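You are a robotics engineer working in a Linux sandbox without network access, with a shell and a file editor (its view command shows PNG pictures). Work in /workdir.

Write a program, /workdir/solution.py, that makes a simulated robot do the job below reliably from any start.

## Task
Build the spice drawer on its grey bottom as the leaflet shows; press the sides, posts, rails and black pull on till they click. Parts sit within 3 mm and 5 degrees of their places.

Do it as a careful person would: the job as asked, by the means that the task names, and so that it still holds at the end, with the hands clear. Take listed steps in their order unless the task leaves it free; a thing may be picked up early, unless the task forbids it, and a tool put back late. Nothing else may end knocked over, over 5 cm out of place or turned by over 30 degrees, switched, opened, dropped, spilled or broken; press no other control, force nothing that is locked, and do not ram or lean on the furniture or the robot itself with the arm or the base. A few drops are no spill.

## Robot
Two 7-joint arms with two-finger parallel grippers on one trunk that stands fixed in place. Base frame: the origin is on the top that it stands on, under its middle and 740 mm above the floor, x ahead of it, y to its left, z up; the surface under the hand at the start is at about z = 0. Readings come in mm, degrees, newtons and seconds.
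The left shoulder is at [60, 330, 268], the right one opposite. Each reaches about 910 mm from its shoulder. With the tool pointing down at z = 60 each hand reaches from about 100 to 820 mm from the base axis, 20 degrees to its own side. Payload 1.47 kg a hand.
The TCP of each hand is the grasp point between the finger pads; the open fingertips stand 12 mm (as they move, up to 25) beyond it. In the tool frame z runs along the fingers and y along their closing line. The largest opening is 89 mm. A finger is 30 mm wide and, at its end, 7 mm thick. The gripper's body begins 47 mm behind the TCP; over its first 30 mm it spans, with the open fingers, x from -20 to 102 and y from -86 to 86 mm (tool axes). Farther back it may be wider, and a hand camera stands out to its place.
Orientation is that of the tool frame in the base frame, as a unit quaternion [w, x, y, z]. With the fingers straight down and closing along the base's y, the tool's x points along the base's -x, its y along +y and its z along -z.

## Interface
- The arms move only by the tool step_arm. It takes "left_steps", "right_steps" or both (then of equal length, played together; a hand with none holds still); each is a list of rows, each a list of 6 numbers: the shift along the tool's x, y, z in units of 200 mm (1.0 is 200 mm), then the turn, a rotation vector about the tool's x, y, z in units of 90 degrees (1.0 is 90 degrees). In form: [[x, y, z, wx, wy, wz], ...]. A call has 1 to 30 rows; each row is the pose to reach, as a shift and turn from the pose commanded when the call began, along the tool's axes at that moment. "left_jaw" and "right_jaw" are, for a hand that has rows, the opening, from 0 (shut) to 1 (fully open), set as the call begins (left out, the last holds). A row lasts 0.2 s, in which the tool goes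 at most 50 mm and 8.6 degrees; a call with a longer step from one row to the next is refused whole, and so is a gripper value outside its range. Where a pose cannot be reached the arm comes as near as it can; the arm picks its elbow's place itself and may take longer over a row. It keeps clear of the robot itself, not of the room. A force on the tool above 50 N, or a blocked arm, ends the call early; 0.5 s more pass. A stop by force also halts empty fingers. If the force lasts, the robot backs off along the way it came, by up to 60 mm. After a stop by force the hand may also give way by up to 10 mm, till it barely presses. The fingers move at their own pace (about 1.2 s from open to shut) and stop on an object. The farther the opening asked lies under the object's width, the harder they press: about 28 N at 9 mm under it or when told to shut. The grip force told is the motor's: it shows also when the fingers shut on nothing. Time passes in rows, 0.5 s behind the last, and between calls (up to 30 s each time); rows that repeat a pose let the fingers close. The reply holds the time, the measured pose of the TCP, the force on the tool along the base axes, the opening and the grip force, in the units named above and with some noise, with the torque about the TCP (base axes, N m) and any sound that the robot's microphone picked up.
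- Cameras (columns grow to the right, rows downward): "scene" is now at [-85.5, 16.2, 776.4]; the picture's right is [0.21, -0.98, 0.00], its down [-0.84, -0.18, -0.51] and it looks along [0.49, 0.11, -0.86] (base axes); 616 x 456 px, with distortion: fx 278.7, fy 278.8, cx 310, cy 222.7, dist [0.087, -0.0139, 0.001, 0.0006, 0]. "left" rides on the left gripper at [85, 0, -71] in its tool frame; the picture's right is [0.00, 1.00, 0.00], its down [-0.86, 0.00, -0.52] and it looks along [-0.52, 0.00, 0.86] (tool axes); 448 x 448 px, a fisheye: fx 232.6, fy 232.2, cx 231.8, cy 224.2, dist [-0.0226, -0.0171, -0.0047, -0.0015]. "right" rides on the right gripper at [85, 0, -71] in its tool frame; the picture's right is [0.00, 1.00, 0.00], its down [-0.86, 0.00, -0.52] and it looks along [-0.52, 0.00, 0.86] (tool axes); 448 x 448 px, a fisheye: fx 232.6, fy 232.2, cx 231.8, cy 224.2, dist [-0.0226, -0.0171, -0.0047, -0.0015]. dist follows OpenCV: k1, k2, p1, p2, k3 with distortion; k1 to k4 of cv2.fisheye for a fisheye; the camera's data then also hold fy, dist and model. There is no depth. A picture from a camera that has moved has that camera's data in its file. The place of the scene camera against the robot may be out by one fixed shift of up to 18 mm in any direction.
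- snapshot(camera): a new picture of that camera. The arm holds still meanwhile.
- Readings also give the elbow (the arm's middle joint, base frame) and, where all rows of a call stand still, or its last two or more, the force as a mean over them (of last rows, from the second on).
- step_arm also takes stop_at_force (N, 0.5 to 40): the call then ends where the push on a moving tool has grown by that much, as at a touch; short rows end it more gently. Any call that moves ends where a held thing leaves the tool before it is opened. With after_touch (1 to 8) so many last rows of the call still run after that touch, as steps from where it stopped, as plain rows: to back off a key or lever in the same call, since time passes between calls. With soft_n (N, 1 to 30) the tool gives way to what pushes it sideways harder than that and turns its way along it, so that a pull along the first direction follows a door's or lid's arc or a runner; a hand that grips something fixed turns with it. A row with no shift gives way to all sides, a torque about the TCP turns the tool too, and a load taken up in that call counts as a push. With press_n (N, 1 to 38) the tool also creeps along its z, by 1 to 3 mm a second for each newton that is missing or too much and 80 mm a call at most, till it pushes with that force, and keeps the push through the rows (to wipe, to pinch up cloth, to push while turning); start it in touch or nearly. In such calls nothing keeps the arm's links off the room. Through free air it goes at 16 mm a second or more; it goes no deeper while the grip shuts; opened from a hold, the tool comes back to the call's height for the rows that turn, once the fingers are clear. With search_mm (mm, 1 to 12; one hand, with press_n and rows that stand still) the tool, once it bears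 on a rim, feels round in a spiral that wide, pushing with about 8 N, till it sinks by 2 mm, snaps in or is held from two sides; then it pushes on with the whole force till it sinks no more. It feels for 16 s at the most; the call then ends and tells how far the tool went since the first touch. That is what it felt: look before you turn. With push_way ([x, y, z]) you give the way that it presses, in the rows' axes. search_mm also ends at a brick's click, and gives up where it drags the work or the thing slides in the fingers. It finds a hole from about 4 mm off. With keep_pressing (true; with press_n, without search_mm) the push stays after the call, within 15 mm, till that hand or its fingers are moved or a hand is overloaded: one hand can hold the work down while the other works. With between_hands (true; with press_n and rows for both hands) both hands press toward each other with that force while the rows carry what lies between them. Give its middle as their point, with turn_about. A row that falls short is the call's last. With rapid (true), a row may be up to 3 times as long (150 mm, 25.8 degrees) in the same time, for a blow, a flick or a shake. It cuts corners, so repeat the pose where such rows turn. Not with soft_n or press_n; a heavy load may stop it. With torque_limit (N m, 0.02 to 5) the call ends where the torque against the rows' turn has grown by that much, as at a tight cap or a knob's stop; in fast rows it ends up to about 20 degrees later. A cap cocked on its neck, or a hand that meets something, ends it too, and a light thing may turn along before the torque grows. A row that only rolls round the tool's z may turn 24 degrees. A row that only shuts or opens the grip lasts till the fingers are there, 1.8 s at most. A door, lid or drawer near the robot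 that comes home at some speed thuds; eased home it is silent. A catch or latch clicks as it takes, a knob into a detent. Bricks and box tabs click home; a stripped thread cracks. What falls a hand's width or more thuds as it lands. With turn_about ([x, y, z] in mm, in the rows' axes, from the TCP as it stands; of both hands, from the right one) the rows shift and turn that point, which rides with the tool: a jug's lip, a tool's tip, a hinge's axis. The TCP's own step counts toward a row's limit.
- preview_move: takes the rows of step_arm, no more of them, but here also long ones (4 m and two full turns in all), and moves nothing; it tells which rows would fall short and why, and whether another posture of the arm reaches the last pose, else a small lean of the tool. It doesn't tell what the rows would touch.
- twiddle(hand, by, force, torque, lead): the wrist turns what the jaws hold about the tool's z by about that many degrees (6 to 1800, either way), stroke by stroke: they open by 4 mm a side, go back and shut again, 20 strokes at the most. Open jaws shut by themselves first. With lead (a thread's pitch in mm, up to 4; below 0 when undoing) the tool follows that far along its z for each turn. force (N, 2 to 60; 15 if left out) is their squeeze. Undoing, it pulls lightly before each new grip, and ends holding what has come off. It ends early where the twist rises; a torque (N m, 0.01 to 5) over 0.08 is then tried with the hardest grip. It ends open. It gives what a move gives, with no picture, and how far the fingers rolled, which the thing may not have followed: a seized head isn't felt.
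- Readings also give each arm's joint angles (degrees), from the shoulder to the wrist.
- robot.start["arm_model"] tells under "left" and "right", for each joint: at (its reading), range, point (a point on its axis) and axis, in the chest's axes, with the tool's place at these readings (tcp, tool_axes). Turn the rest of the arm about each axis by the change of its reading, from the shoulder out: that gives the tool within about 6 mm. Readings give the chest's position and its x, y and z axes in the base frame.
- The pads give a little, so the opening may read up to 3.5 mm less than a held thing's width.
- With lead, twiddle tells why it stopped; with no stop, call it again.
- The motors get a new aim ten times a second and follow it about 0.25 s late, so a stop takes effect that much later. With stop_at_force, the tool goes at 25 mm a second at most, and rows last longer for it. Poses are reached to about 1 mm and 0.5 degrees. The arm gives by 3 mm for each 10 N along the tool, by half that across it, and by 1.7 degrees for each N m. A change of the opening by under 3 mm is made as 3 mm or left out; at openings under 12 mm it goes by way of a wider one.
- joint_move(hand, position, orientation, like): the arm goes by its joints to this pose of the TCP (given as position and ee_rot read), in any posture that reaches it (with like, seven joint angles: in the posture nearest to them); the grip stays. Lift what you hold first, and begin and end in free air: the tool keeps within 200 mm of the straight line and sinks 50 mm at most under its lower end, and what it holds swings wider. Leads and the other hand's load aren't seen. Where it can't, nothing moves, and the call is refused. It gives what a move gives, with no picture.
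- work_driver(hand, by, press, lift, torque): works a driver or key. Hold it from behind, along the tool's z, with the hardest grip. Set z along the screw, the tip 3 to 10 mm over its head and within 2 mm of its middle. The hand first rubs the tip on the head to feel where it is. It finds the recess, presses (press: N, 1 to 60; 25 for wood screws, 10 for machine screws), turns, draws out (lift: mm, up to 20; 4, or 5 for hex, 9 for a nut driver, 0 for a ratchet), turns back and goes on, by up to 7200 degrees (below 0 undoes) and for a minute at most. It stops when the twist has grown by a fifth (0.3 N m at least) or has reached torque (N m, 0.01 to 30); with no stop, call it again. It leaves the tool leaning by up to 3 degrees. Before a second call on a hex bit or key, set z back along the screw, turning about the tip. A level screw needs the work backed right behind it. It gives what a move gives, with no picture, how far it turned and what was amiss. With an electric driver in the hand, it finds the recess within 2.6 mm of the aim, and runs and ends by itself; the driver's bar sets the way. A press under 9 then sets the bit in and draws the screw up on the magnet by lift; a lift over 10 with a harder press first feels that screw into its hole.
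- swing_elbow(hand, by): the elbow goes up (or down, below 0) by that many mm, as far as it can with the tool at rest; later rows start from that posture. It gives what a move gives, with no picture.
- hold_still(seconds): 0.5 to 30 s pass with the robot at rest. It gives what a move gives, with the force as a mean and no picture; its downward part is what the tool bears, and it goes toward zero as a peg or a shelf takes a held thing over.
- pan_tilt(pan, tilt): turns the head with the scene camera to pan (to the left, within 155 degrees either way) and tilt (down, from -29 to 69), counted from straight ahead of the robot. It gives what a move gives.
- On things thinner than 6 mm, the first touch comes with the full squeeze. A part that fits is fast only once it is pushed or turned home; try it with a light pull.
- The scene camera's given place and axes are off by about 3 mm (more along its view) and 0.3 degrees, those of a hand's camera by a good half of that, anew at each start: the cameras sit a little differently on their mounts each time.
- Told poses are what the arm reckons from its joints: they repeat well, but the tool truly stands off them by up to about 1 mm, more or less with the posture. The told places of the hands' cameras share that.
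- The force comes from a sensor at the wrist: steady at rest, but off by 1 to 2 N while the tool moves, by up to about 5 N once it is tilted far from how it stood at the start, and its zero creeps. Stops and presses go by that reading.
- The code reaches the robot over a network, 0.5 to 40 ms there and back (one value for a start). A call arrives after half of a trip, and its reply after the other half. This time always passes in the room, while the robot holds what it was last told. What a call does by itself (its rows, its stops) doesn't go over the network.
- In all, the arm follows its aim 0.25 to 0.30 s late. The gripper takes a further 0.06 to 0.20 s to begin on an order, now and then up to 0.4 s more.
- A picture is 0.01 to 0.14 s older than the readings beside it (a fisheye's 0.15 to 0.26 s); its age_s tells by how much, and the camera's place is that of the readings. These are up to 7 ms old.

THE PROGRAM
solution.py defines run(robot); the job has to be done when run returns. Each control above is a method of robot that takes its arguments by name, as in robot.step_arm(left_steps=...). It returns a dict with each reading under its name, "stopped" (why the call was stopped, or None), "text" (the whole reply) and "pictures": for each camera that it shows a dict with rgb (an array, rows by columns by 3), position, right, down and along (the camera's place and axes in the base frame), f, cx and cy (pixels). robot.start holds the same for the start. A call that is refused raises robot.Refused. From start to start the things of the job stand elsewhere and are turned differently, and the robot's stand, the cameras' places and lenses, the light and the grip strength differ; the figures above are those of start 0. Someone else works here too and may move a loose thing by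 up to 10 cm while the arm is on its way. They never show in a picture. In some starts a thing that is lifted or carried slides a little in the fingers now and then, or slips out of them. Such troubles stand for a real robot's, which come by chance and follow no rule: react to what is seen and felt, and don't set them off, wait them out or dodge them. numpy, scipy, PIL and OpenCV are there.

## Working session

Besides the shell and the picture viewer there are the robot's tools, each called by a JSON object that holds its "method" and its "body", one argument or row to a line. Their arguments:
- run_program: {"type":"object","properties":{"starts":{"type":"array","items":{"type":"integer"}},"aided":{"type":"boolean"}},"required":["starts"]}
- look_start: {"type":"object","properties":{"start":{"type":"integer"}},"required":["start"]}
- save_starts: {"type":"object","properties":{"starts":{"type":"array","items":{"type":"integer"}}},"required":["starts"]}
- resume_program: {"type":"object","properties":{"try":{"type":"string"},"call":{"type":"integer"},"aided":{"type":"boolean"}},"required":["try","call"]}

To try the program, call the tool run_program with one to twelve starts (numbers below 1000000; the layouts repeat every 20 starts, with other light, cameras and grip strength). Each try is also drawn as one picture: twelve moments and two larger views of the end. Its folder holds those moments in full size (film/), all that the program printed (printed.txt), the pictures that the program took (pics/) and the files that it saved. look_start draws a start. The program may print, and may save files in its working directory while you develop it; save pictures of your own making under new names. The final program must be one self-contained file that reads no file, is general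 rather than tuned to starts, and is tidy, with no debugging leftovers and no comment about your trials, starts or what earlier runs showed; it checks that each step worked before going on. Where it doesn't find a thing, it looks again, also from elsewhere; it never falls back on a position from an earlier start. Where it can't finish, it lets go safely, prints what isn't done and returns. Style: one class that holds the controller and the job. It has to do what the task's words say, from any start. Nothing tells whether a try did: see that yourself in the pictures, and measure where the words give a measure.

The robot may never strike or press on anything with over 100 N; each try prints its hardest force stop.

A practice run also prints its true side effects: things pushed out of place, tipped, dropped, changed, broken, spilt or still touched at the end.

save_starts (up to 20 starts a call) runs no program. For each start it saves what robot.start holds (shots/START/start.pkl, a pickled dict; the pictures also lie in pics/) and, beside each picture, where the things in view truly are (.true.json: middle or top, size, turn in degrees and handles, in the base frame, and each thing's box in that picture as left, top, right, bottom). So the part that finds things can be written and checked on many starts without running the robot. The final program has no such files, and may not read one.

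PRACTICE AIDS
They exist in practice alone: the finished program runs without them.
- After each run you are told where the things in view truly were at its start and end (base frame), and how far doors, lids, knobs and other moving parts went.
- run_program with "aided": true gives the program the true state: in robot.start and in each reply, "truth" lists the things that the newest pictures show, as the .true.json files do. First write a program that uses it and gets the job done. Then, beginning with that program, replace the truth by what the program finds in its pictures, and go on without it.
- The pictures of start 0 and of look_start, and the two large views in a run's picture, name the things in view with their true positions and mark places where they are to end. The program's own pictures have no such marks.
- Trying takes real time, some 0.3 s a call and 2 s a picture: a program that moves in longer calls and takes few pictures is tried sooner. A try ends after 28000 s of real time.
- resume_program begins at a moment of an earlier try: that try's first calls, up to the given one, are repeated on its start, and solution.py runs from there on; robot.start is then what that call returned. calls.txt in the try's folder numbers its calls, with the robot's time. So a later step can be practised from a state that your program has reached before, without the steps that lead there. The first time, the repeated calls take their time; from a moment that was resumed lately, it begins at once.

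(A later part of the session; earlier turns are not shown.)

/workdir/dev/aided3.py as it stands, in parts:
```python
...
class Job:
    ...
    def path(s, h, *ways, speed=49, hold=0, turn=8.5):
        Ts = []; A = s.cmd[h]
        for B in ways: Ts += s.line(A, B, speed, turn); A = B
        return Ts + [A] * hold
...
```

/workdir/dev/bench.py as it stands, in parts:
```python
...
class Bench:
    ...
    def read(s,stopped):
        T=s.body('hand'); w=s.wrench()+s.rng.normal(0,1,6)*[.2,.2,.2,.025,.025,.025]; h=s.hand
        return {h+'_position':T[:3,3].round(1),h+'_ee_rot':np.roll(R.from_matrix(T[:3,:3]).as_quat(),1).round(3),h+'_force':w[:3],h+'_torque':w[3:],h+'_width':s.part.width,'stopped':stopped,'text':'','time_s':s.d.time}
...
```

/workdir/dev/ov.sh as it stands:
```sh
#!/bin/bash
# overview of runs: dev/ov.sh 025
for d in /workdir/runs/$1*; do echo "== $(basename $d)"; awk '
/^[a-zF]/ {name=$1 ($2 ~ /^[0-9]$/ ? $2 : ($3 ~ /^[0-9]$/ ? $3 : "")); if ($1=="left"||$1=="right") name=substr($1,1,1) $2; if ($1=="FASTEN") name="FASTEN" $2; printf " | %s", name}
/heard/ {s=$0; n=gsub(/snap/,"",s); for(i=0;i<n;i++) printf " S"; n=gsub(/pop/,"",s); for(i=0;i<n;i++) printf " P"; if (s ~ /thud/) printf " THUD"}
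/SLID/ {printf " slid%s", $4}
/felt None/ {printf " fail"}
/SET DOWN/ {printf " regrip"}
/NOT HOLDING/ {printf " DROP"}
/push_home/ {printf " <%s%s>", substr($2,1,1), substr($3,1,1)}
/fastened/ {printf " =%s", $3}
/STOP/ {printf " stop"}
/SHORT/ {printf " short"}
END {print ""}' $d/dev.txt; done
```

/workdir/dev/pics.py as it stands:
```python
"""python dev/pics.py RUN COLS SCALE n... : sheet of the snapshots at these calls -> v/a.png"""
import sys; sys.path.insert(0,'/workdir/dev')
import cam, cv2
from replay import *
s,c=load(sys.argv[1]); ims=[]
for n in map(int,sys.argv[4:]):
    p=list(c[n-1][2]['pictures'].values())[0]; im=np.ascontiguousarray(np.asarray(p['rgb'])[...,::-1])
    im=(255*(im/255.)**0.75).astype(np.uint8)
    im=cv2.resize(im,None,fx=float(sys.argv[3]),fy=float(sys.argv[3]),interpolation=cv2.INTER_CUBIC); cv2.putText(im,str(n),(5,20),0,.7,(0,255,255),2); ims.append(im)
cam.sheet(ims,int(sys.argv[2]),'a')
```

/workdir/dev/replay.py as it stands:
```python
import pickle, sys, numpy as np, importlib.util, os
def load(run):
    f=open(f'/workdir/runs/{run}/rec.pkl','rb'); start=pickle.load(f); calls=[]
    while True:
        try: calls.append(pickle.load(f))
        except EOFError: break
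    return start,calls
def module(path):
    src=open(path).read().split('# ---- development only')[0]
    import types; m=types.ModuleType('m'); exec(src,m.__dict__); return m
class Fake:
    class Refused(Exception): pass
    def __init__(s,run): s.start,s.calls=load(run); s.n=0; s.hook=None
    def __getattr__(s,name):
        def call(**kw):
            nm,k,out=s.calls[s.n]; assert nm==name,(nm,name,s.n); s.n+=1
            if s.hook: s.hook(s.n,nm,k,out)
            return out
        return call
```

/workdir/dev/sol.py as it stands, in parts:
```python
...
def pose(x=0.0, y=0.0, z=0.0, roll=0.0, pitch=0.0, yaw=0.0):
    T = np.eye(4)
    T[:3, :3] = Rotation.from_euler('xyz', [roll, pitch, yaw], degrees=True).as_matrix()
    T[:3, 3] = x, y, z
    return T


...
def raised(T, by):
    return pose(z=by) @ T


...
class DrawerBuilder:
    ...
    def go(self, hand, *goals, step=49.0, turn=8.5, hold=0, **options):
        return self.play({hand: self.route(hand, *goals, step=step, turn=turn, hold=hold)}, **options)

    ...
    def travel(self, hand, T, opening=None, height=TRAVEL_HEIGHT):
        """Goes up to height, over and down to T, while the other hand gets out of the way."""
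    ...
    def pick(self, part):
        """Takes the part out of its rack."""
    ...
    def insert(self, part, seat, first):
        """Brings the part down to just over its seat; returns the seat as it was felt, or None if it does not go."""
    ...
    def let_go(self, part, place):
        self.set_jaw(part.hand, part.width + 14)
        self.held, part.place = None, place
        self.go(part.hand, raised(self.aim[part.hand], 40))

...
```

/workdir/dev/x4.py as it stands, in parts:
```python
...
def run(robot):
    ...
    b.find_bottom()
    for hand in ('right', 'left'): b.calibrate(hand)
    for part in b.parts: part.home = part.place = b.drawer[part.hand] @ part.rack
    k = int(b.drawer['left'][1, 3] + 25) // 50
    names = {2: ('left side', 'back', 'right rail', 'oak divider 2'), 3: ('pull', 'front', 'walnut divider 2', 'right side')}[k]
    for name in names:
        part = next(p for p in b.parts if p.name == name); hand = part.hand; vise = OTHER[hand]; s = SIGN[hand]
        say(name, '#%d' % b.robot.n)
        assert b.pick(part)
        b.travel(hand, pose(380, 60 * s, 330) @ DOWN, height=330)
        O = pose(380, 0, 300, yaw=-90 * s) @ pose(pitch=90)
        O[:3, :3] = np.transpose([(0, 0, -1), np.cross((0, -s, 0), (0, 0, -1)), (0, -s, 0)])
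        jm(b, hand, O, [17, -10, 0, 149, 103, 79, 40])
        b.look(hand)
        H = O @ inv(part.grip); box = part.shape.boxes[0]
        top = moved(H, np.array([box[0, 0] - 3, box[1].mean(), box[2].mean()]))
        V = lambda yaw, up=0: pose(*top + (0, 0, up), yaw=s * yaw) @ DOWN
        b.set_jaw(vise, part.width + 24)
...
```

```bash
cd /workdir; cat runs/028_start2/dev.txt; echo; grep -v "press\|mount" runs/028_start0/dev.txt | cut -c1-170 | head -90
```

```text
   mount right [ 0.71 -0.8  -0.27  0.1   0.01  0.01]
   mount right [ 0.63 -0.78 -0.26  0.1   0.02  0.01]
   mount left [0.78 0.45 1.36 0.   0.12 0.04]
   mount left [0.8  0.46 1.37 0.01 0.12 0.04]
pull #20
   fit locate [ 1.24 -0.39 -0.68  0.    0.    0.05] 0.90 32
      STOP stopped in row 6 (right hand): the force on the tool changed by as much as was asked; the commanded pose now lies on the row's line, as far along as the tool got

left side #20
   fit locate [-0.47  0.29  0.03  0.    0.   -0.07] 0.82 78
   fit calibrate_on [ 0.12 -0.68  0.23 -0.   -0.03 -0.27] 0.87 42
  jm left 50.9 [ 15. -10.   2. 149. 103.  79.  40.] [ 0.4 -0.1 -1.   0.   0.   0. ]
  vise [ 36.   1.   8.  73.   0. 106. -46.]
  down True [-0.33  0.1  -0.12  0.16  0.   -0.  ]
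  shut 13.9 [-0.29  0.24 -0.11 -0.02  0.02 -0.07] [ 1.2   0.41 -2.84  0.18  0.04 -0.03]
  off 13.9 [-0.04  0.11 -0.07 -0.02 -0.01 -0.01] [  3. -12. -12. 151.  82.  94.  41.]
  yaw 180 #41 [  37.   -4.    6.   87.    0.   97. -137.]
  yaw 135 #43 [ 35.  -4.   8.  87.   1.  97. -92.]
  yaw 90 #45 [ 34.  -4.   9.  87.   1.  97. -47.]
  yaw 45 #47 [32. -4. 11. 87.  1. 97. -2.]
  yaw 0 #49 [30. -4. 12. 87.  1. 97. 42.]
  yaw -45 #51 [28. -4. 14. 87.  1. 96. 88.]
  yaw -90 #53 [ 27.  -4.  16.  88.   1.  96. 132.]
  in True [-0.4 -0.1 -0.4  0.   0.   0. ]
  shut 13.9 [-0.71  0.07 -0.18 -0.04  0.13 -0.05] [ 1.61  1.1   0.07 -0.01 -0.03 -0.04]
   SET DOWN #61
   SLID by touch 10.5 #68
   fit locate [-0.    0.69  0.09  0.    0.    0.23] 0.83 78
  back True [-0.47  0.98  0.12  0.    0.    0.17]
back #78
   fit locate [ 0.53  0.38  0.07  0.    0.   -0.18] 0.81 62
   fit calibrate_on [-0.04 -0.47  0.01 -0.    0.   -0.13] 0.77 41
  jm right 123.3 [ 15. -10.   2. 149. 103.  79.  40.] [-0.2 -0.2 -0.3  0.   0.   0. ]
  vise [ 44.   1.  -0.  75.   0. 104. -46.]
  down True [-0.27  0.3  -0.    0.08  0.24 -0.08]
  shut 12.0 [ 0.95 -0.17  3.28  0.01  0.04  0.04] [-0.36  0.01 -1.21  0.   -0.2  -0.06]
  off 12.0 [-0.02 -0.08  3.33  0.02 -0.02  0.  ] [  3. -12. -12. 151.  82.  94.  41.]
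  yaw 180 #99 [  45.   -3.   -1.   88.    0.   95. -136.]
  yaw 135 #101 [ 43.  -3.   1.  88.   0.  95. -91.]
  yaw 90 #103 [ 41.  -3.   3.  88.   0.  95. -46.]
  yaw 45 #105 [40. -3.  4. 88.  0. 95. -1.]
  yaw 0 #107 [38. -3.  6. 88.  0. 95. 44.]
  yaw -45 #109 [36. -3.  8. 88.  0. 95. 89.]
  yaw -90 #111 [ 35.  -3.   9.  88.   0.  95. 134.]
  in True [ 0.4  -0.1  -0.1  -0.23  0.    0.  ]
  shut 12.0 [-0.03  0.16  3.45 -0.04 -0.03  0.01] [ 0.17  0.14 -0.22  0.03 -0.07 -0.08]
   SET DOWN #119
     #128 insert err [ 0.3   0.18  0.6  -0.    0.11 -0.23] [-0.2 -0.2  0.5]
      STOP stopped in row 2 (right hand): the force on the tool changed by as much as was asked; the commanded pose now lies on the row's line, as far along as the tool g
   fit locate [-0.18  0.46  0.1   0.    0.   -0.01] 0.79 62
  back True [ 0.35  0.84  0.17  0.    0.   -0.19]
right rail #139
   fit locate [-0.14  0.43 -0.03  0.    0.    0.16] 0.97 46
  jm right 198.6 [ 21. -10.  -4. 149. 103.  78.  40.] [-0.4   0.3   0.3  -0.23  0.    0.  ]
  vise [ 36.   1.   9.  78.  -0. 101. -45.]
  down True [-0.37  0.    0.16  0.08  0.08 -0.08]
  shut 12.0 [ 0.65 -0.26  3.41  0.02 -0.02  0.04] [-0.2  -0.05  0.15  0.02 -0.08 -0.12]
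  off 12.0 [ 0.45 -0.26  3.47  0.05  0.06  0.01] [  9. -12. -18. 151.  81.  93.  41.]
  yaw 180 #159 [  37.   -3.    8.   91.    1.   92. -136.]
  yaw 135 #161 [ 36.  -3.   9.  91.   1.  92. -90.]
  yaw 90 #163 [ 34.  -3.  10.  91.   0.  92. -46.]
  yaw 45 #165 [33. -3. 12. 91.  0. 92. -0.]
  yaw 0 #167 [31. -3. 13. 91.  1. 92. 44.]
  yaw -45 #169 [30. -3. 14. 90.  1. 92. 89.]
  yaw -90 #171 [ 29.  -3.  16.  90.   1.  92. 134.]
  in True [-0.2  0.3  0.   0.   0.   0. ]
  shut 12.0 [ 0.04 -0.17  3.34  0.02 -0.02 -0.03] [ 0.3   0.1   0.79  0.02 -0.01 -0.04]
   SET DOWN #179
     #188 insert err [ 0.1   0.19 -0.    0.11  0.11  0.11] [-0.5 -0.   0.4]
      STOP stopped in row 2 (right hand): the force on the tool changed by as much as was asked; the commanded pose now lies on the row's line, as far along as the tool g
   fit locate [-0.15 -0.65 -0.06  0.    0.   -0.01] 0.97 46
  back True [-0.29 -0.22 -0.09  0.    0.    0.16]
oak divider 2 #197
   fit locate [0.11 1.33 0.15 0.   0.   0.25] 0.64 52
  jm left 271.9 [ 17. -10.   0. 149. 103.  79.  40.] [ 0.    0.4   0.   -0.23  0.    0.  ]
  vise [ 44.   1.   1.  76.  -0. 103. -45.]
  down True [-0.05 -0.2   0.19 -0.08 -0.08  0.16]
  shut 6.0 [-0.    0.24  0.81 -0.02  0.02  0.  ] [ 0.94  0.62  3.44  0.03 -0.01 -0.14]
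  off 6.0 [ 0.07  0.2   0.81 -0.02  0.02 -0.01] [  4. -12. -13. 151.  81.  94.  41.]
  yaw 180 #217 [  44.   -3.    0.   89.    0.   94. -136.]
  yaw 135 #219 [ 42.  -3.   2.  89.   0.  94. -91.]
  yaw 90 #221 [ 41.  -3.   4.  89.   0.  94. -46.]
  yaw 45 #223 [39. -3.  5. 89.  0. 94. -1.]
  yaw 0 #225 [38. -3.  7. 89.  0. 94. 44.]
  yaw -45 #227 [36. -3.  8. 89.  0. 94. 89.]
  yaw -90 #229 [ 35.  -3.  10.  89.   1.  94. 134.]
  in True [0.2 0.1 0.1 0.  0.  0. ]
  shut 6.0 [ 0.19  0.17  0.63 -0.04  0.01  0.03] [ 0.73  0.44  4.5   0.14 -0.04 -0.18]
   SET DOWN #237
     #246 insert err [-0.18 -0.54  0.3  -0.11  0.11 -0.14] [-0.6 -0.2  0.3]
      STOP stopped in row 2 (left hand): the force on the tool changed by as much as was asked; the commanded pose now lies on the row's line, as far along as the tool go
   fit locate [-0.96 -0.04  0.17  0.    0.    0.31] 0.80 52
  back True [-0.86  1.29  0.32  0.    0.    0.56]
```

```bash
cd /workdir; sed -i "s/^    names = .*/    names = {2: ('right rail', 'back'), 3: ('front', 'walnut divider 2', 'right side', 'pull')}[k]/" dev/x4.py; python - <<'E'
s=open('/workdir/dev/x4.py').read()
s=s.replace("""        assert b.pick(part)
""","""        if name == 'pull':
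            rail = b.parts[-2]; b.pick(rail); T = pose(400, -470, 12.5) @ rail.grip; b.travel('right', raised(T, 10)); b.go('right', T, step=3, stop_at_force=5); b.let_go(rail, T @ inv(rail.grip))
        assert b.pick(part)
""").replace("pose(400, -470, 12.5)","b.drawer['right'] @ pose(0, 0, 13)")
open('/workdir/dev/x4.py','w').write(s)
E
cat dev/sol.py dev/rec.py dev/x4.py > solution.py; python dev/pics.py 028_start0 5 0.85 41 43 45 47 49 51 53 101 103 107 109 111 161 163 171
```

```text
(no output)
```

View /workdir/v/a.png

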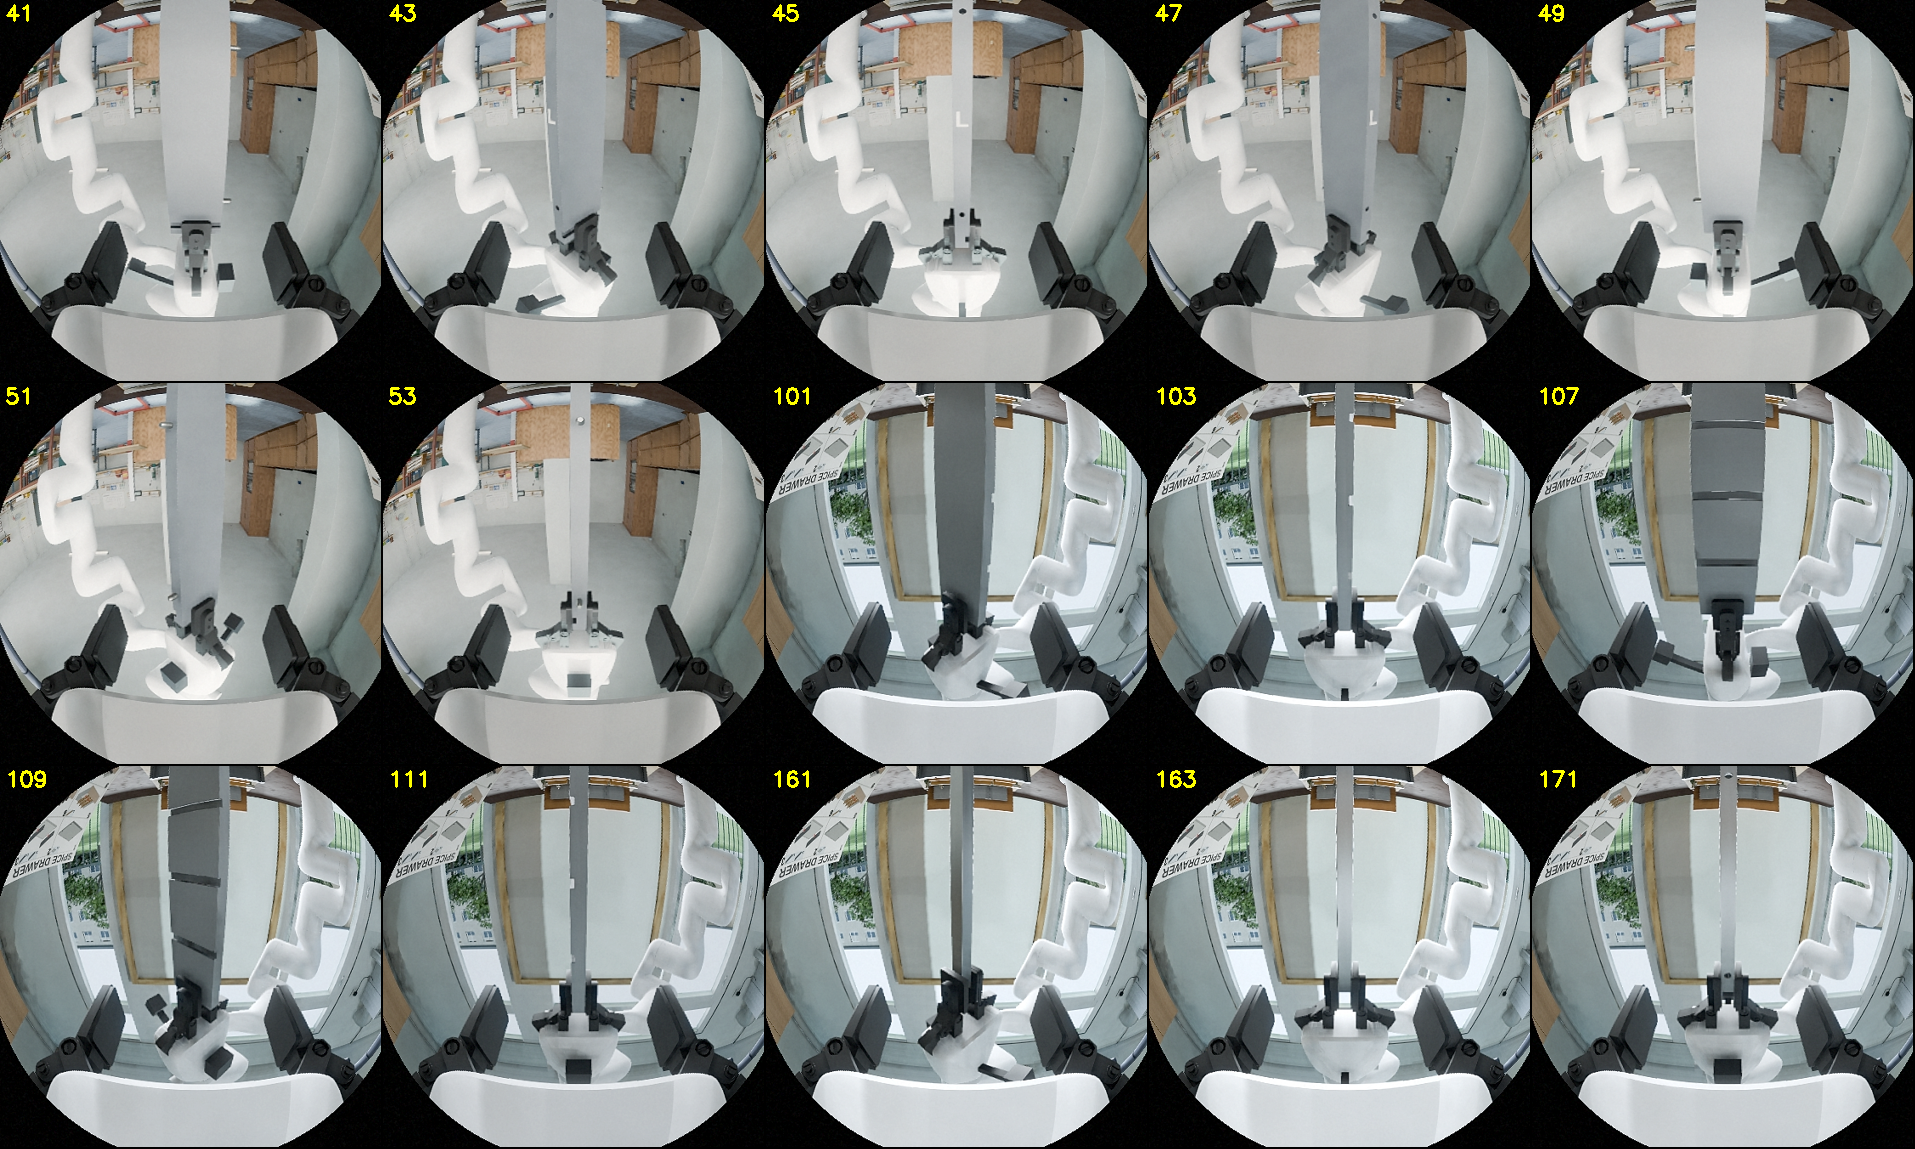

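{"method": "run_program", "body": {
  "starts": [2]
}}

```text
start 2: the program crashed; ended at 289 s after 216 calls; force stops 0; side effects: none; picture: runs/029_start2/film.png
truly, at the start (base frame, mm): drawer back middle [305.0, -182.0, 43.0], turned 0.0 degrees; oak drawer front middle [305.0, 599.0, 71.0], turned 180.0 degrees; oak divider middle [305.0, 402.0, 38.0], turned 0.0 degrees; oak divider middle [305.0, 442.0, 38.0], turned 0.0 degrees; oak divider middle [305.0, 482.0, 38.0], turned 0.0 degrees; walnut divider middle [305.0, -62.0, 38.0], turned 0.0 degrees; walnut divider middle [305.0, -102.0, 38.0], turned 0.0 degrees; walnut divider middle [305.0, -142.0, 38.0], turned 0.0 degrees; left drawer side middle [305.0, 360.0, 50.0], turned -90.0 degrees; right drawer side middle [305.0, -20.0, 50.0], turned -90.0 degrees; rail post middle [395.0, 535.0, 39.0], turned -90.0 degrees; rail post middle [440.0, 535.0, 39.0], turned -90.0 degrees; rail post middle [355.0, -235.0, 39.0], turned -90.0 degrees; rail post middle [410.0, -235.0, 39.0], turned -90.0 degrees; gallery rail middle [255.0, 533.0, 34.0], turned -90.0 degrees; gallery rail middle [255.0, -282.0, 34.0], turned -90.0 degrees
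truly, at the end (base frame, mm): drawer back middle [305.0, -182.0, 43.0], turned 0.0 degrees; oak drawer front middle [311.0, 598.0, 75.0], turned 179.0 degrees; oak divider middle [305.0, 402.0, 38.0], turned 0.0 degrees; oak divider middle [305.0, 442.0, 38.0], turned 0.0 degrees; oak divider middle [305.0, 482.0, 38.0], turned 0.0 degrees; walnut divider middle [305.0, -62.0, 38.0], turned 0.0 degrees; walnut divider middle [305.0, -102.0, 38.0], turned 0.0 degrees; walnut divider middle [305.0, -142.0, 38.0], turned 0.0 degrees; left drawer side middle [305.0, 360.0, 50.0], turned -90.0 degrees; right drawer side middle [305.0, -20.0, 50.0], turned -90.0 degrees; rail post middle [395.0, 535.0, 39.0], turned -90.0 degrees; rail post middle [440.0, 535.0, 39.0], turned -90.0 degrees; rail post middle [355.0, -235.0, 39.0], turned -90.0 degrees; rail post middle [410.0, -235.0, 39.0], turned -90.0 degrees; gallery rail middle [255.0, 533.0, 34.0], turned -90.0 degrees; gallery rail middle [325.0, 169.0, 38.0], turned -90.0 degrees
Traceback (most recent call last):
  File "solution.py", line 923, in run
    assert b.pick(part)
           ~~~~~~^^^^^^
AssertionError
```

```bash
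cd /workdir; grep -v "mount\|  yaw" runs/029_start2/dev.txt | cut -c1-150 | head -90; tail -8 runs/029_start2/calls.txt | cut -c1-250; python - <<'E'
import sys; sys.path.insert(0,'/workdir/dev')
from replay import *
s,c=load('029_start2')
for n,k,o in c[-7:]:
    print(n,o.get('right_position'),o.get('right_force'),o.get('right_width'),o.get('right_joint angles'),o.get('stopped'))
print([i+1 for i,(n,k,o) in enumerate(c) if n=='snapshot'])
E
```

```text
front #20
   fit locate [-2.26 -0.21  0.44  0.    0.   -0.08] 0.86 122
   fit calibrate_on [ 0.17 -1.32  0.02  0.   -0.   -0.29] 0.62 58
  jm left 54.5 [ 16. -10.   1. 149. 103.  79.  40.] [ 0.6  -0.1  -0.3   0.11  0.34  0.  ]
  vise [ 34.   4.  10.  65.  -1. 111. -46.]
  down True [-0.35  0.6   0.14 -0.16  0.    0.08]
  shut 18.2 [-0.17 -0.41  0.36  0.01 -0.01  0.02] [ 0.74  0.69 -4.26  0.29  0.29 -0.01]
  off 18.2 [ 0.15 -0.2  -0.14  0.16  0.04  0.  ] [  3. -12. -13. 151.  82.  94.  41.]
  in True [ 0.4   0.2   0.4   0.23 -0.11  0.11]
  shut 18.2 [-0.18 -0.16  0.03  0.16  0.   -0.02] [0.32 0.42 0.64 0.08 0.16 0.02]
   SET DOWN #61
     #70 insert err [ 0.62  0.78 -0.3  -0.12  0.32  0.44] [0.  0.2 1.5]
     #71 insert err [ 0.49  0.07 -0.69 -0.11  0.09  0.32] [-0.2 -0.1  0.4]
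   SLID by touch 3.0 #71
     #73 press [ 0.8  0.3 -1.3] [-0.1  0.   0. ]
     #74 press [ 0.3  0.4 -3.7] [ 0.  -0.1  0.1]
     #75 press [ 0.3  0.2 -5.8] [ 0.2 -0.1  0.2]
     #76 press [ 0.5 -0.  -7.9] [ 0.  -0.4  0.5]
     #77 press [ 0.9  0.2 -8.3] [ 0.7 -0.4  6.2]
     #78 press [ 0.7 -0.  -8.3] [ 0.9  0.4 11.2]
      STOP stopped in row 2 (left hand): the force on the tool changed by as much as was asked; the commanded pose now lies on the row's line, as far 
   fit locate [ 3.53 -0.81 -0.3   0.    0.   -0.54] 0.77 122
  back True [ 1.26 -1.03  0.14  0.    0.   -0.62]
walnut divider 2 #84
   fit locate [-0.29 -0.13  0.01  0.    0.   -0.06] 0.84 50
   fit calibrate_on [ 1.48 -0.17  0.02  0.   -0.   -0.17] 0.75 25
  jm right 135.0 [ 15. -10.   2. 149. 103.  79.  40.] [ 0.5  -0.4  -0.2   0.11 -0.    0.11]
  vise [ 47.   5.  -2.  65.   0. 110. -45.]
  down True [ 0.09  0.1  -0.24  0.08 -0.08 -0.32]
  shut 5.9 [ 0.3  -0.15  4.62  0.   -0.04  0.04] [-0.23  0.57 -0.41  0.08 -0.05 -0.01]
  off 5.9 [-0.17 -0.16  4.65  0.03 -0.03  0.01] [  3. -12. -12. 151.  82.  94.  41.]
  in True [ 0.5   0.4  -0.1  -0.23  0.    0.  ]
  shut 5.9 [ 0.02 -0.54  4.5   0.05  0.06  0.02] [ 0.57  0.21 -0.2   0.07  0.02  0.04]
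   SET DOWN #125
     #134 insert err [ 0.27 -0.24  0.04  0.   -0.11 -0.01] [-0.6 -0.7  0.6]
     #136 press [ 0.   0.2 -1.9] [-0.1  1.2 -0.1]
     #137 press [-0.1  0.3 -3.9] [ 0.   0.8 -0.3]
     #138 press [-0.2  0.3 -5.5] [ 0.1  0.5 -0.2]
     #139 press [-0.3  0.4 -8.1] [ 0.4  0.3 -0. ]
     #140 press [ -0.1   0.2 -10.2] [0.  0.2 0.1]
      STOP stopped in row 2 (right hand): the force on the tool changed by as much as was asked; the commanded pose now lies on the row's line, as far
   fit locate [ 0.2   0.25  0.02  0.    0.   -0.04] 0.87 50
  back True [-0.09  0.12  0.03  0.    0.   -0.11]
right side #145
   fit locate [ 0.37 -0.44 -0.17  0.    0.    0.15] 0.86 78
  jm right 208.2 [ 20. -10.  -3. 149. 103.  78.  40.] [ 0.6   0.1   0.3  -0.23  0.    0.  ]
  vise [ 34.   1.   9.  73.  -0. 106. -46.]
  down True [-0.13 -0.5   0.07  0.    0.   -0.08]
  shut 13.9 [ 0.12 -0.17  4.85  0.01 -0.05 -0.07] [ 0.07  0.86 -3.05 -0.14  0.08  0.08]
  off 13.9 [ 0.03 -0.3   4.74  0.03  0.    0.01] [  8. -12. -17. 151.  81.  93.  41.]
  in True [ 0.7   0.3   0.1  -0.23  0.    0.  ]
  shut 13.9 [-0.32 -0.4   4.78  0.06  0.04  0.  ] [ 0.07  0.59 -0.   -0.03  0.06 -0.05]
   SET DOWN #185
   SLID by touch 15.7 #190
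     #192 press [-0.2  0.3 -1.6] [-0.3  0.2 -0.1]
     #193 press [-0.2  0.3 -4. ] [0.2 0.3 0.2]
     #194 press [ 0.1  0.4 -6.2] [0.2 0.3 0.4]
     #195 press [ 0.3 -0.5 -8.3] [0.3 0.  0.2]
   fit locate [-0.08  0.31 -0.18  0.    0.    0.06] 0.84 78
  back True [ 0.29 -0.13 -0.36  0.    0.    0.2 ]
pull #200
   fit locate [ 1.7  -0.46 -0.2   0.    0.    0.09] 0.87 46
      STOP stopped in row 3 (right hand): the force on the tool changed by as much as was asked; the commanded pose now lies on the row's line, as far
   fit locate [ 1.26 -0.45 -0.58  0.    0.    0.03] 0.90 32
      STOP stopped in row 6 (right hand): the force on the tool changed by as much as was asked; the commanded pose now lies on the row's line, as far
209 279.6 s step_arm
210 280.6 s step_arm
211 284.2 s step_arm
212 284.2 s snapshot
213 285.2 s step_arm
214 287.3 s step_arm
215 288.1 s step_arm
216 288.9 s step_arm
step_arm [325.0, 171.0, 99.4] [0.1, 0.2, -0.1] 26.4 [50.8, 29.8, 10.4, 98.3, 2.3, 56.3, 58.9] None
step_arm [233.2, -232.9, 114.3] [0.2, 0.1, 0.2] 54.5 [32.9, -43.8, -7.1, 171.2, -2.6, 59.8, 21.7] None
snapshot None None None None None
step_arm [234.8, -232.4, 71.7] [0.5, 0.2, -0.2] 54.5 [31.4, -35.3, -6.9, 175.0, -0.8, 47.0, 26.6] None
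step_arm [236.2, -232.5, 47.4] [0.1, -0.3, 1.2] 54.5 [31.9, -28.1, -7.6, 176.1, -0.2, 38.9, 25.7] stopped in row 6 (right hand): the force on the tool changed by as much as was asked; the commanded pose now lies on the row's line, as far along as the tool got
step_arm [236.2, -232.5, 47.5] [0.2, -0.3, 1.0] 54.5 [31.9, -28.1, -7.5, 176.1, -0.2, 38.9, 25.7] None
step_arm [234.7, -232.8, 85.0] [0.5, 0.0, 0.2] 54.5 [30.9, -38.4, -6.3, 174.1, -0.6, 51.1, 26.7] None
[4, 7, 9, 11, 15, 17, 19, 22, 27, 30, 34, 41, 43, 45, 47, 49, 51, 53, 84, 86, 91, 94, 98, 105, 107, 109, 111, 113, 115, 117, 145, 147, 154, 158, 165, 167, 169, 171, 173, 175, 177, 200, 202, 212]
```

```bash
cd /workdir; python - <<'E'
import sys; sys.path.insert(0,'/workdir/dev')
from replay import *
for r,h,a,b in(('029_start2','right',184,199),('028_start0','left',60,76),('029_start2','left',60,83)):
  s,c=load(r)
  for i in range(a,b):
    n,k,o=c[i]; print(i+1,n,o.get('time_s'),o.get(h+'_position'),o.get(h+'_force'),o.get(h+'_torque'),o.get(h+'_width'),o.get('heard'))
E
python dev/pics.py 029_start2 5 0.85 41 43 45 47 49 51 53 105 109 113 165 169 173 177 154
```

```text
185 joint_move 248.5 [380.0, -60.3, 329.4] [0.5, -0.2, -3.3] [0.02, 0.07, 0.0] 13.9 None
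186 step_arm 250.9 [304.3, -20.4, 141.5] [0.1, 0.0, -3.3] [0.01, 0.01, 0.0] 13.9 None
187 step_arm 252.1 [305.0, -16.0, 112.7] [0.3, -0.2, -3.5] [0.02, 0.04, 0.01] 13.9 None
188 step_arm 252.9 [304.7, -15.8, 109.5] [0.4, -0.2, -3.4] [0.03, 0.06, 0.0] 13.9 None
189 step_arm 253.7 [304.7, -16.1, 107.0] [0.4, -0.2, -2.9] [0.04, 0.06, 0.0] 13.9 None
190 step_arm 254.7 [304.6, -16.2, 111.1] [0.3, -0.3, -3.3] [0.04, 0.04, 0.0] 13.9 None
191 step_arm 255.7 [304.7, -19.7, 108.7] [0.4, 0.0, -3.5] [0.0, 0.06, 0.0] 13.9 None
192 step_arm 256.7 [304.6, -19.5, 105.6] [0.0, -0.1, -3.4] [0.02, 0.0, 0.01] 13.9 None
193 step_arm 257.7 [304.6, -19.5, 103.2] [0.5, 0.0, -3.1] [0.0, 0.07, 0.01] 13.9 None
194 step_arm 258.7 [304.9, -19.4, 101.0] [0.5, 0.0, -2.9] [0.0, 0.06, 0.01] 13.9 None
195 step_arm 259.7 [305.1, -20.3, 98.9] [0.6, -0.3, -3.1] [0.04, 0.08, 0.0] 13.9 None
196 step_arm 260.7 [304.6, -19.6, 93.4] [-0.1, 0.3, -3.1] [-0.04, -0.02, 0.01] 13.9 None
197 step_arm 261.7 [304.9, -19.9, 94.0] [0.4, 0.3, 0.1] [-0.04, 0.07, 0.0] 28.1 None
198 step_arm 262.5 [304.7, -20.1, 133.5] [0.4, -0.3, -0.1] [0.05, 0.08, 0.0] 28.1 None
199 step_arm 264.3 [305.0, -20.1, 167.5] [0.1, 0.0, 0.5] [0.0, 0.02, 0.01] 30.7 None
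61 joint_move 92.0 [380.2, 60.3, 330.5] [0.2, -0.4, -3.7] [0.06, 0.05, 0.0] 13.9 None
62 step_arm 94.7 [354.9, 309.5, 142.6] [0.1, 0.3, -4.0] [-0.04, 0.02, 0.01] 13.9 None
63 step_arm 95.9 [355.0, 312.4, 113.9] [0.0, -0.3, -3.6] [0.04, 0.02, 0.0] 13.9 None
64 step_arm 96.7 [355.5, 311.8, 110.5] [0.3, 0.1, -3.8] [-0.02, 0.06, 0.0] 13.9 None
65 step_arm 97.5 [355.1, 312.1, 108.1] [0.1, -0.1, -3.8] [0.01, 0.03, 0.0] 13.9 None
66 step_arm 98.2 [355.2, 312.2, 105.7] [-0.1, 0.4, -3.4] [-0.06, 0.0, 0.01] 13.9 None
67 step_arm 99.0 [355.2, 311.8, 102.9] [0.4, 0.0, -3.1] [0.0, 0.08, 0.01] 13.9 None
68 step_arm 100.0 [355.8, 312.4, 106.7] [0.1, 0.0, -3.6] [-0.01, 0.03, 0.0] 13.9 None
69 step_arm 101.0 [355.1, 308.9, 104.3] [0.3, 0.0, -3.4] [0.0, 0.06, 0.0] 13.9 None
70 step_arm 102.0 [354.8, 309.1, 101.2] [0.3, 0.0, -3.8] [0.01, 0.06, 0.0] 13.9 None
71 step_arm 102.9 [355.1, 309.1, 99.1] [0.2, 0.0, -3.5] [-0.01, 0.04, 0.0] 13.9 None
72 step_arm 103.9 [355.1, 309.1, 97.2] [0.3, 0.1, -3.4] [-0.01, 0.06, 0.01] 13.9 None
73 step_arm 104.9 [355.0, 309.1, 95.1] [0.2, 0.0, -3.6] [0.0, 0.05, 0.0] 13.9 None
74 step_arm 105.9 [354.8, 309.6, 90.3] [-0.1, 0.4, -3.3] [0.03, -0.02, 0.03] 13.9 None
75 step_arm 107.1 [355.4, 308.6, 89.8] [0.4, 0.1, -0.1] [-0.02, 0.06, 0.0] 27.6 None
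76 step_arm 107.8 [354.9, 309.2, 129.5] [0.2, -0.2, 0.0] [0.03, 0.04, -0.01] 27.6 None
61 joint_move 96.5 [380.1, 60.3, 330.0] [-0.3, 0.1, -4.8] [0.0, -0.08, 0.0] 18.2 None
62 step_arm 100.5 [305.0, 606.7, 176.5] [0.0, 0.5, -4.7] [-0.07, 0.01, -0.01] 18.2 None
63 step_arm 101.7 [305.5, 610.0, 147.5] [-0.3, 0.3, -4.6] [-0.03, -0.03, 0.0] 18.2 None
64 step_arm 102.5 [305.4, 610.2, 143.6] [-0.3, 0.1, -4.8] [-0.02, -0.03, 0.0] 18.2 None
65 step_arm 103.2 [305.5, 610.3, 141.6] [0.0, 0.2, -4.8] [-0.03, 0.02, 0.0] 18.2 None
66 step_arm 104.0 [305.6, 610.0, 138.7] [-0.2, 0.2, -5.0] [-0.04, -0.01, -0.01] 18.2 None
67 step_arm 104.8 [305.7, 610.3, 136.0] [0.1, 0.1, -4.7] [-0.01, 0.03, 0.0] 18.2 None
68 step_arm 105.6 [305.8, 610.1, 133.6] [-0.1, 0.5, -4.8] [-0.06, 0.0, -0.01] 18.2 None
69 step_arm 106.4 [306.0, 610.3, 131.4] [-0.1, 0.3, -4.8] [-0.03, 0.0, 0.0] 18.2 None
70 step_arm 107.4 [305.9, 611.0, 129.0] [0.0, 0.7, -3.6] [-0.03, 0.09, -0.03] 18.2 None
71 step_arm 108.4 [305.8, 610.3, 132.6] [-0.2, 0.4, -4.7] [-0.06, -0.02, -0.01] 18.2 None
72 step_arm 109.4 [305.8, 607.0, 131.0] [0.0, 0.4, -4.7] [-0.04, 0.02, -0.01] 18.2 None
73 step_arm 110.4 [306.1, 607.0, 128.0] [-0.3, 0.4, -4.7] [-0.04, -0.01, 0.0] 18.2 None
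74 step_arm 111.4 [305.6, 607.1, 125.6] [-0.2, 0.3, -4.6] [-0.04, -0.02, 0.01] 18.2 None
75 step_arm 112.4 [305.6, 606.9, 123.5] [0.0, 0.3, -4.5] [-0.04, 0.02, -0.01] 18.2 None
76 step_arm 113.4 [305.8, 606.7, 121.4] [-0.2, 0.0, -4.2] [-0.01, 0.01, 0.01] 18.2 None
77 step_arm 114.4 [306.2, 606.9, 121.0] [0.5, 0.0, 1.5] [-0.09, 0.32, 0.03] 18.2 None
78 step_arm 115.4 [306.0, 606.7, 121.0] [0.7, 0.8, 6.5] [-0.06, 0.32, 0.02] 18.2 None
79 step_arm 116.2 [305.6, 606.7, 120.9] [1.2, 0.7, 0.9] [-0.02, 0.09, 0.01] 18.2 None
80 step_arm 117.2 [305.0, 606.5, 121.2] [-1.1, 0.1, -1.2] [-0.1, 0.06, -0.03] 18.2 None
81 step_arm 118.5 [305.6, 606.0, 121.1] [-0.3, 0.4, 0.0] [-0.07, -0.05, 0.0] 31.7 None
82 step_arm 119.2 [305.5, 606.1, 161.3] [0.2, 0.4, 0.0] [-0.06, 0.01, 0.0] 31.7 None
83 step_arm 120.8 [305.9, 606.5, 187.3] [-0.2, 0.6, -0.2] [-0.09, -0.04, 0.0] 34.6 None
```

View /workdir/v/a.png

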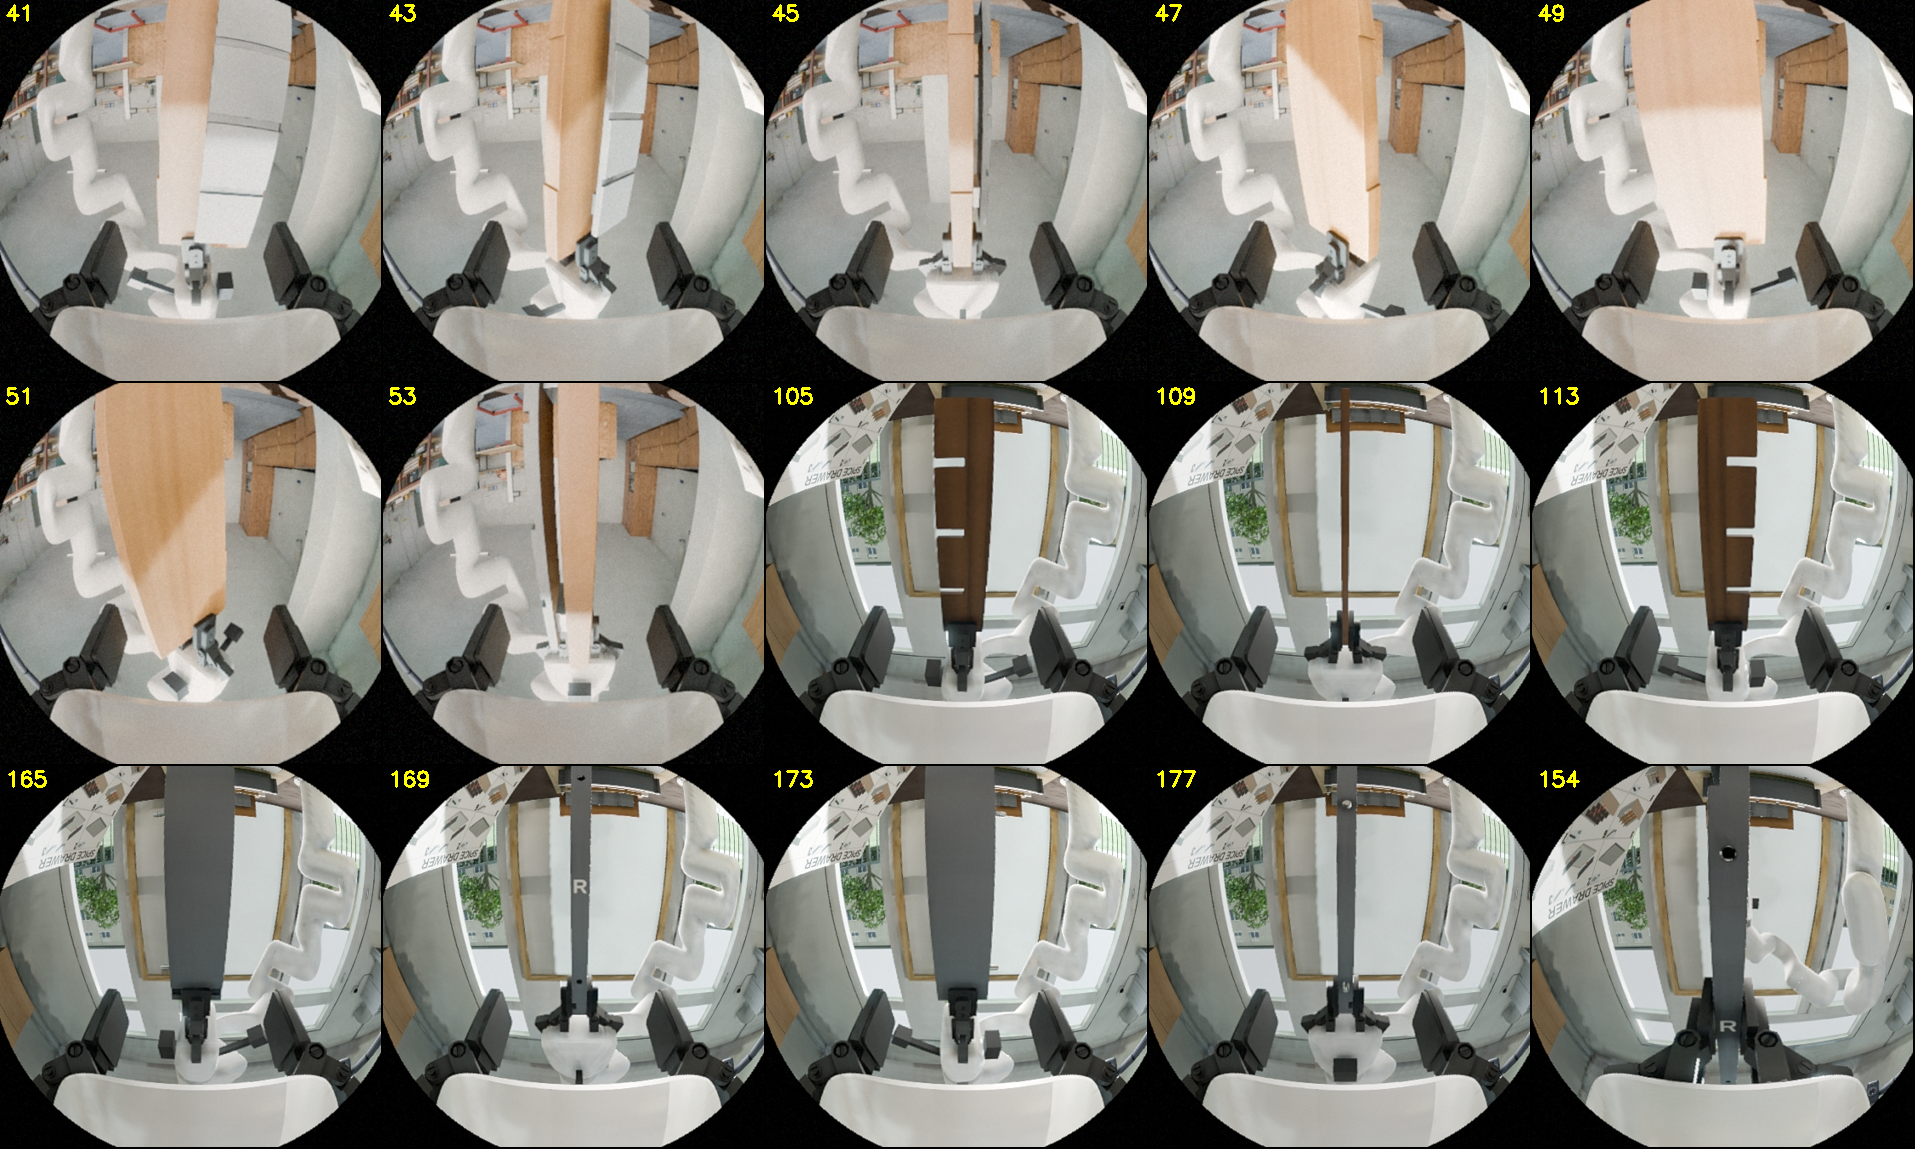

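```bash
cd /workdir; python - <<'E'
import sys; sys.path.insert(0,'/workdir/dev')
from replay import *
import glob,os
for r,h,a in(('029_start2','right',187),('028_start0','left',63),('029_start2','left',63)):
  s,c=load(r); o=c[a-1][2]; print(o.get(h+'_force'),o.get(h+'_mean force'))
print(o['text'])
E
dev/ov.sh 027 | grep -o "| [a-z0-9]* slid[0-9.]*" | tr '\n' ' '; grep -B6 SLID runs/027*/dev.txt | grep "TRUE\|SLID" | cut -c1-120
```

```text
[0.3, -0.2, -3.5] [0.47, 0.28, -3.86]
[0.0, -0.3, -3.6] [0.31, -0.19, -4.21]
[-0.3, 0.3, -4.6] [-0.05, 0.49, -5.07]
time_s: 101.7
left_position: [305.5, 610.0, 147.5]
left_ee_rot: [0.002, 0.997, -0.004, 0.072]
left_force: [-0.3, 0.3, -4.6]
left_mean force: [-0.05, 0.49, -5.07]
left_torque: [-0.03, -0.03, 0.0]
left_width: 18.2
left_finger_force: 27.8
left_joint angles: [19.2, -42.3, -68.9, 146.0, -42.4, 53.6, -19.4]
left_elbow: [-97.0, 436.2, 497.1]
right_position: [340.2, -420.2, 280.3]
right_ee_rot: [0.0, 1.0, 0.0, 0.001]
right_force: [0.7, 0.3, -0.2]
right_mean force: [0.72, 0.25, -0.15]
right_torque: [-0.04, 0.12, 0.01]
right_width: 41.6
right_finger_force: 0.0
right_joint angles: [-16.9, -36.8, -0.8, 140.7, -0.4, 75.9, -17.4]
right_elbow: [-68.0, -292.0, 533.8]
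left joints allow a turn about the tool's z of: [170.0, -230.0]
chest position: [-0.1, 0.0, 268.0]
chest axes: [[1.0, 0.0, 0.0], [0.0, 1.0, -0.0001], [0.0, 0.0001, 1.0]]
head pan, tilt: [18.5, 60.8]
| lside slid6.7 | oak3 slid3.9 | walnut1 slid7.3 | front slid5.0 | walnut1 slid5.5 | walnut3 slid16.2 | front slid4.7 | oak1 slid13.7 | walnut1 slid5.8 | walnut2 slid7.4 | walnut1 slid6.4 | walnut1 slid7.4 runs/027_start55/dev.txt-   TRUE left drawer side [ -0.3  -0.1 -39.2] tilt 0
runs/027_start55/dev.txt:   SLID by touch 6.7 #38
runs/027_start57/dev.txt-   TRUE oak divider [  0.3   0.4 -26.4] tilt 0
runs/027_start57/dev.txt:   SLID by touch 3.9 #236
runs/027_start57/dev.txt-   TRUE walnut divider [ -0.1  -0.2 -22.6] tilt 0
runs/027_start57/dev.txt:   SLID by touch 7.3 #265
runs/027_start58/dev.txt-   TRUE oak drawer front [ -0.8  -8.8 -57.4] tilt 1
runs/027_start58/dev.txt:   SLID by touch 5.0 #147
runs/027_start58/dev.txt-   TRUE walnut divider [  0.1  -0.4 -25.6] tilt 2
runs/027_start58/dev.txt:   SLID by touch 5.5 #286
runs/027_start59/dev.txt-   TRUE walnut divider [ -1.5  -0.5 -39.2] tilt 1
runs/027_start59/dev.txt:   SLID by touch 16.2 #359
runs/027_start60/dev.txt-   TRUE right drawer side [  0.3   0.3 -41.2] tilt 1
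runs/027_start60/dev.txt:   SLID by touch 9.0 #93
runs/027_start60/dev.txt-   TRUE oak drawer front [ -0.3  -8.  -57. ] tilt 1
runs/027_start60/dev.txt:   SLID by touch 4.7 #156
runs/027_start60/dev.txt-   TRUE oak divider [ -0.3  -0.2 -36.8] tilt 0
runs/027_start60/dev.txt:   SLID by touch 13.7 #189
runs/027_start60/dev.txt-   TRUE oak divider [ -0.9  -0.1 -23.4] tilt 1
runs/027_start60/dev.txt:   SLID by touch 3.3 #232
runs/027_start60/dev.txt-   TRUE walnut divider [ -0.1   0.  -24.5] tilt 2
runs/027_start60/dev.txt:   SLID by touch 5.8 #328
runs/027_start60/dev.txt-   TRUE walnut divider [  0.2   0.4 -25.7] tilt 3
runs/027_start60/dev.txt:   SLID by touch 7.4 #372
runs/027_start61/dev.txt-   TRUE walnut divider [  0.4   1.  -25.1] tilt 2
runs/027_start61/dev.txt:   SLID by touch 6.4 #262
runs/027_start62/dev.txt-   TRUE walnut divider [  0.5   1.  -25.7] tilt 3
runs/027_start62/dev.txt:   SLID by touch 7.4 #293
```

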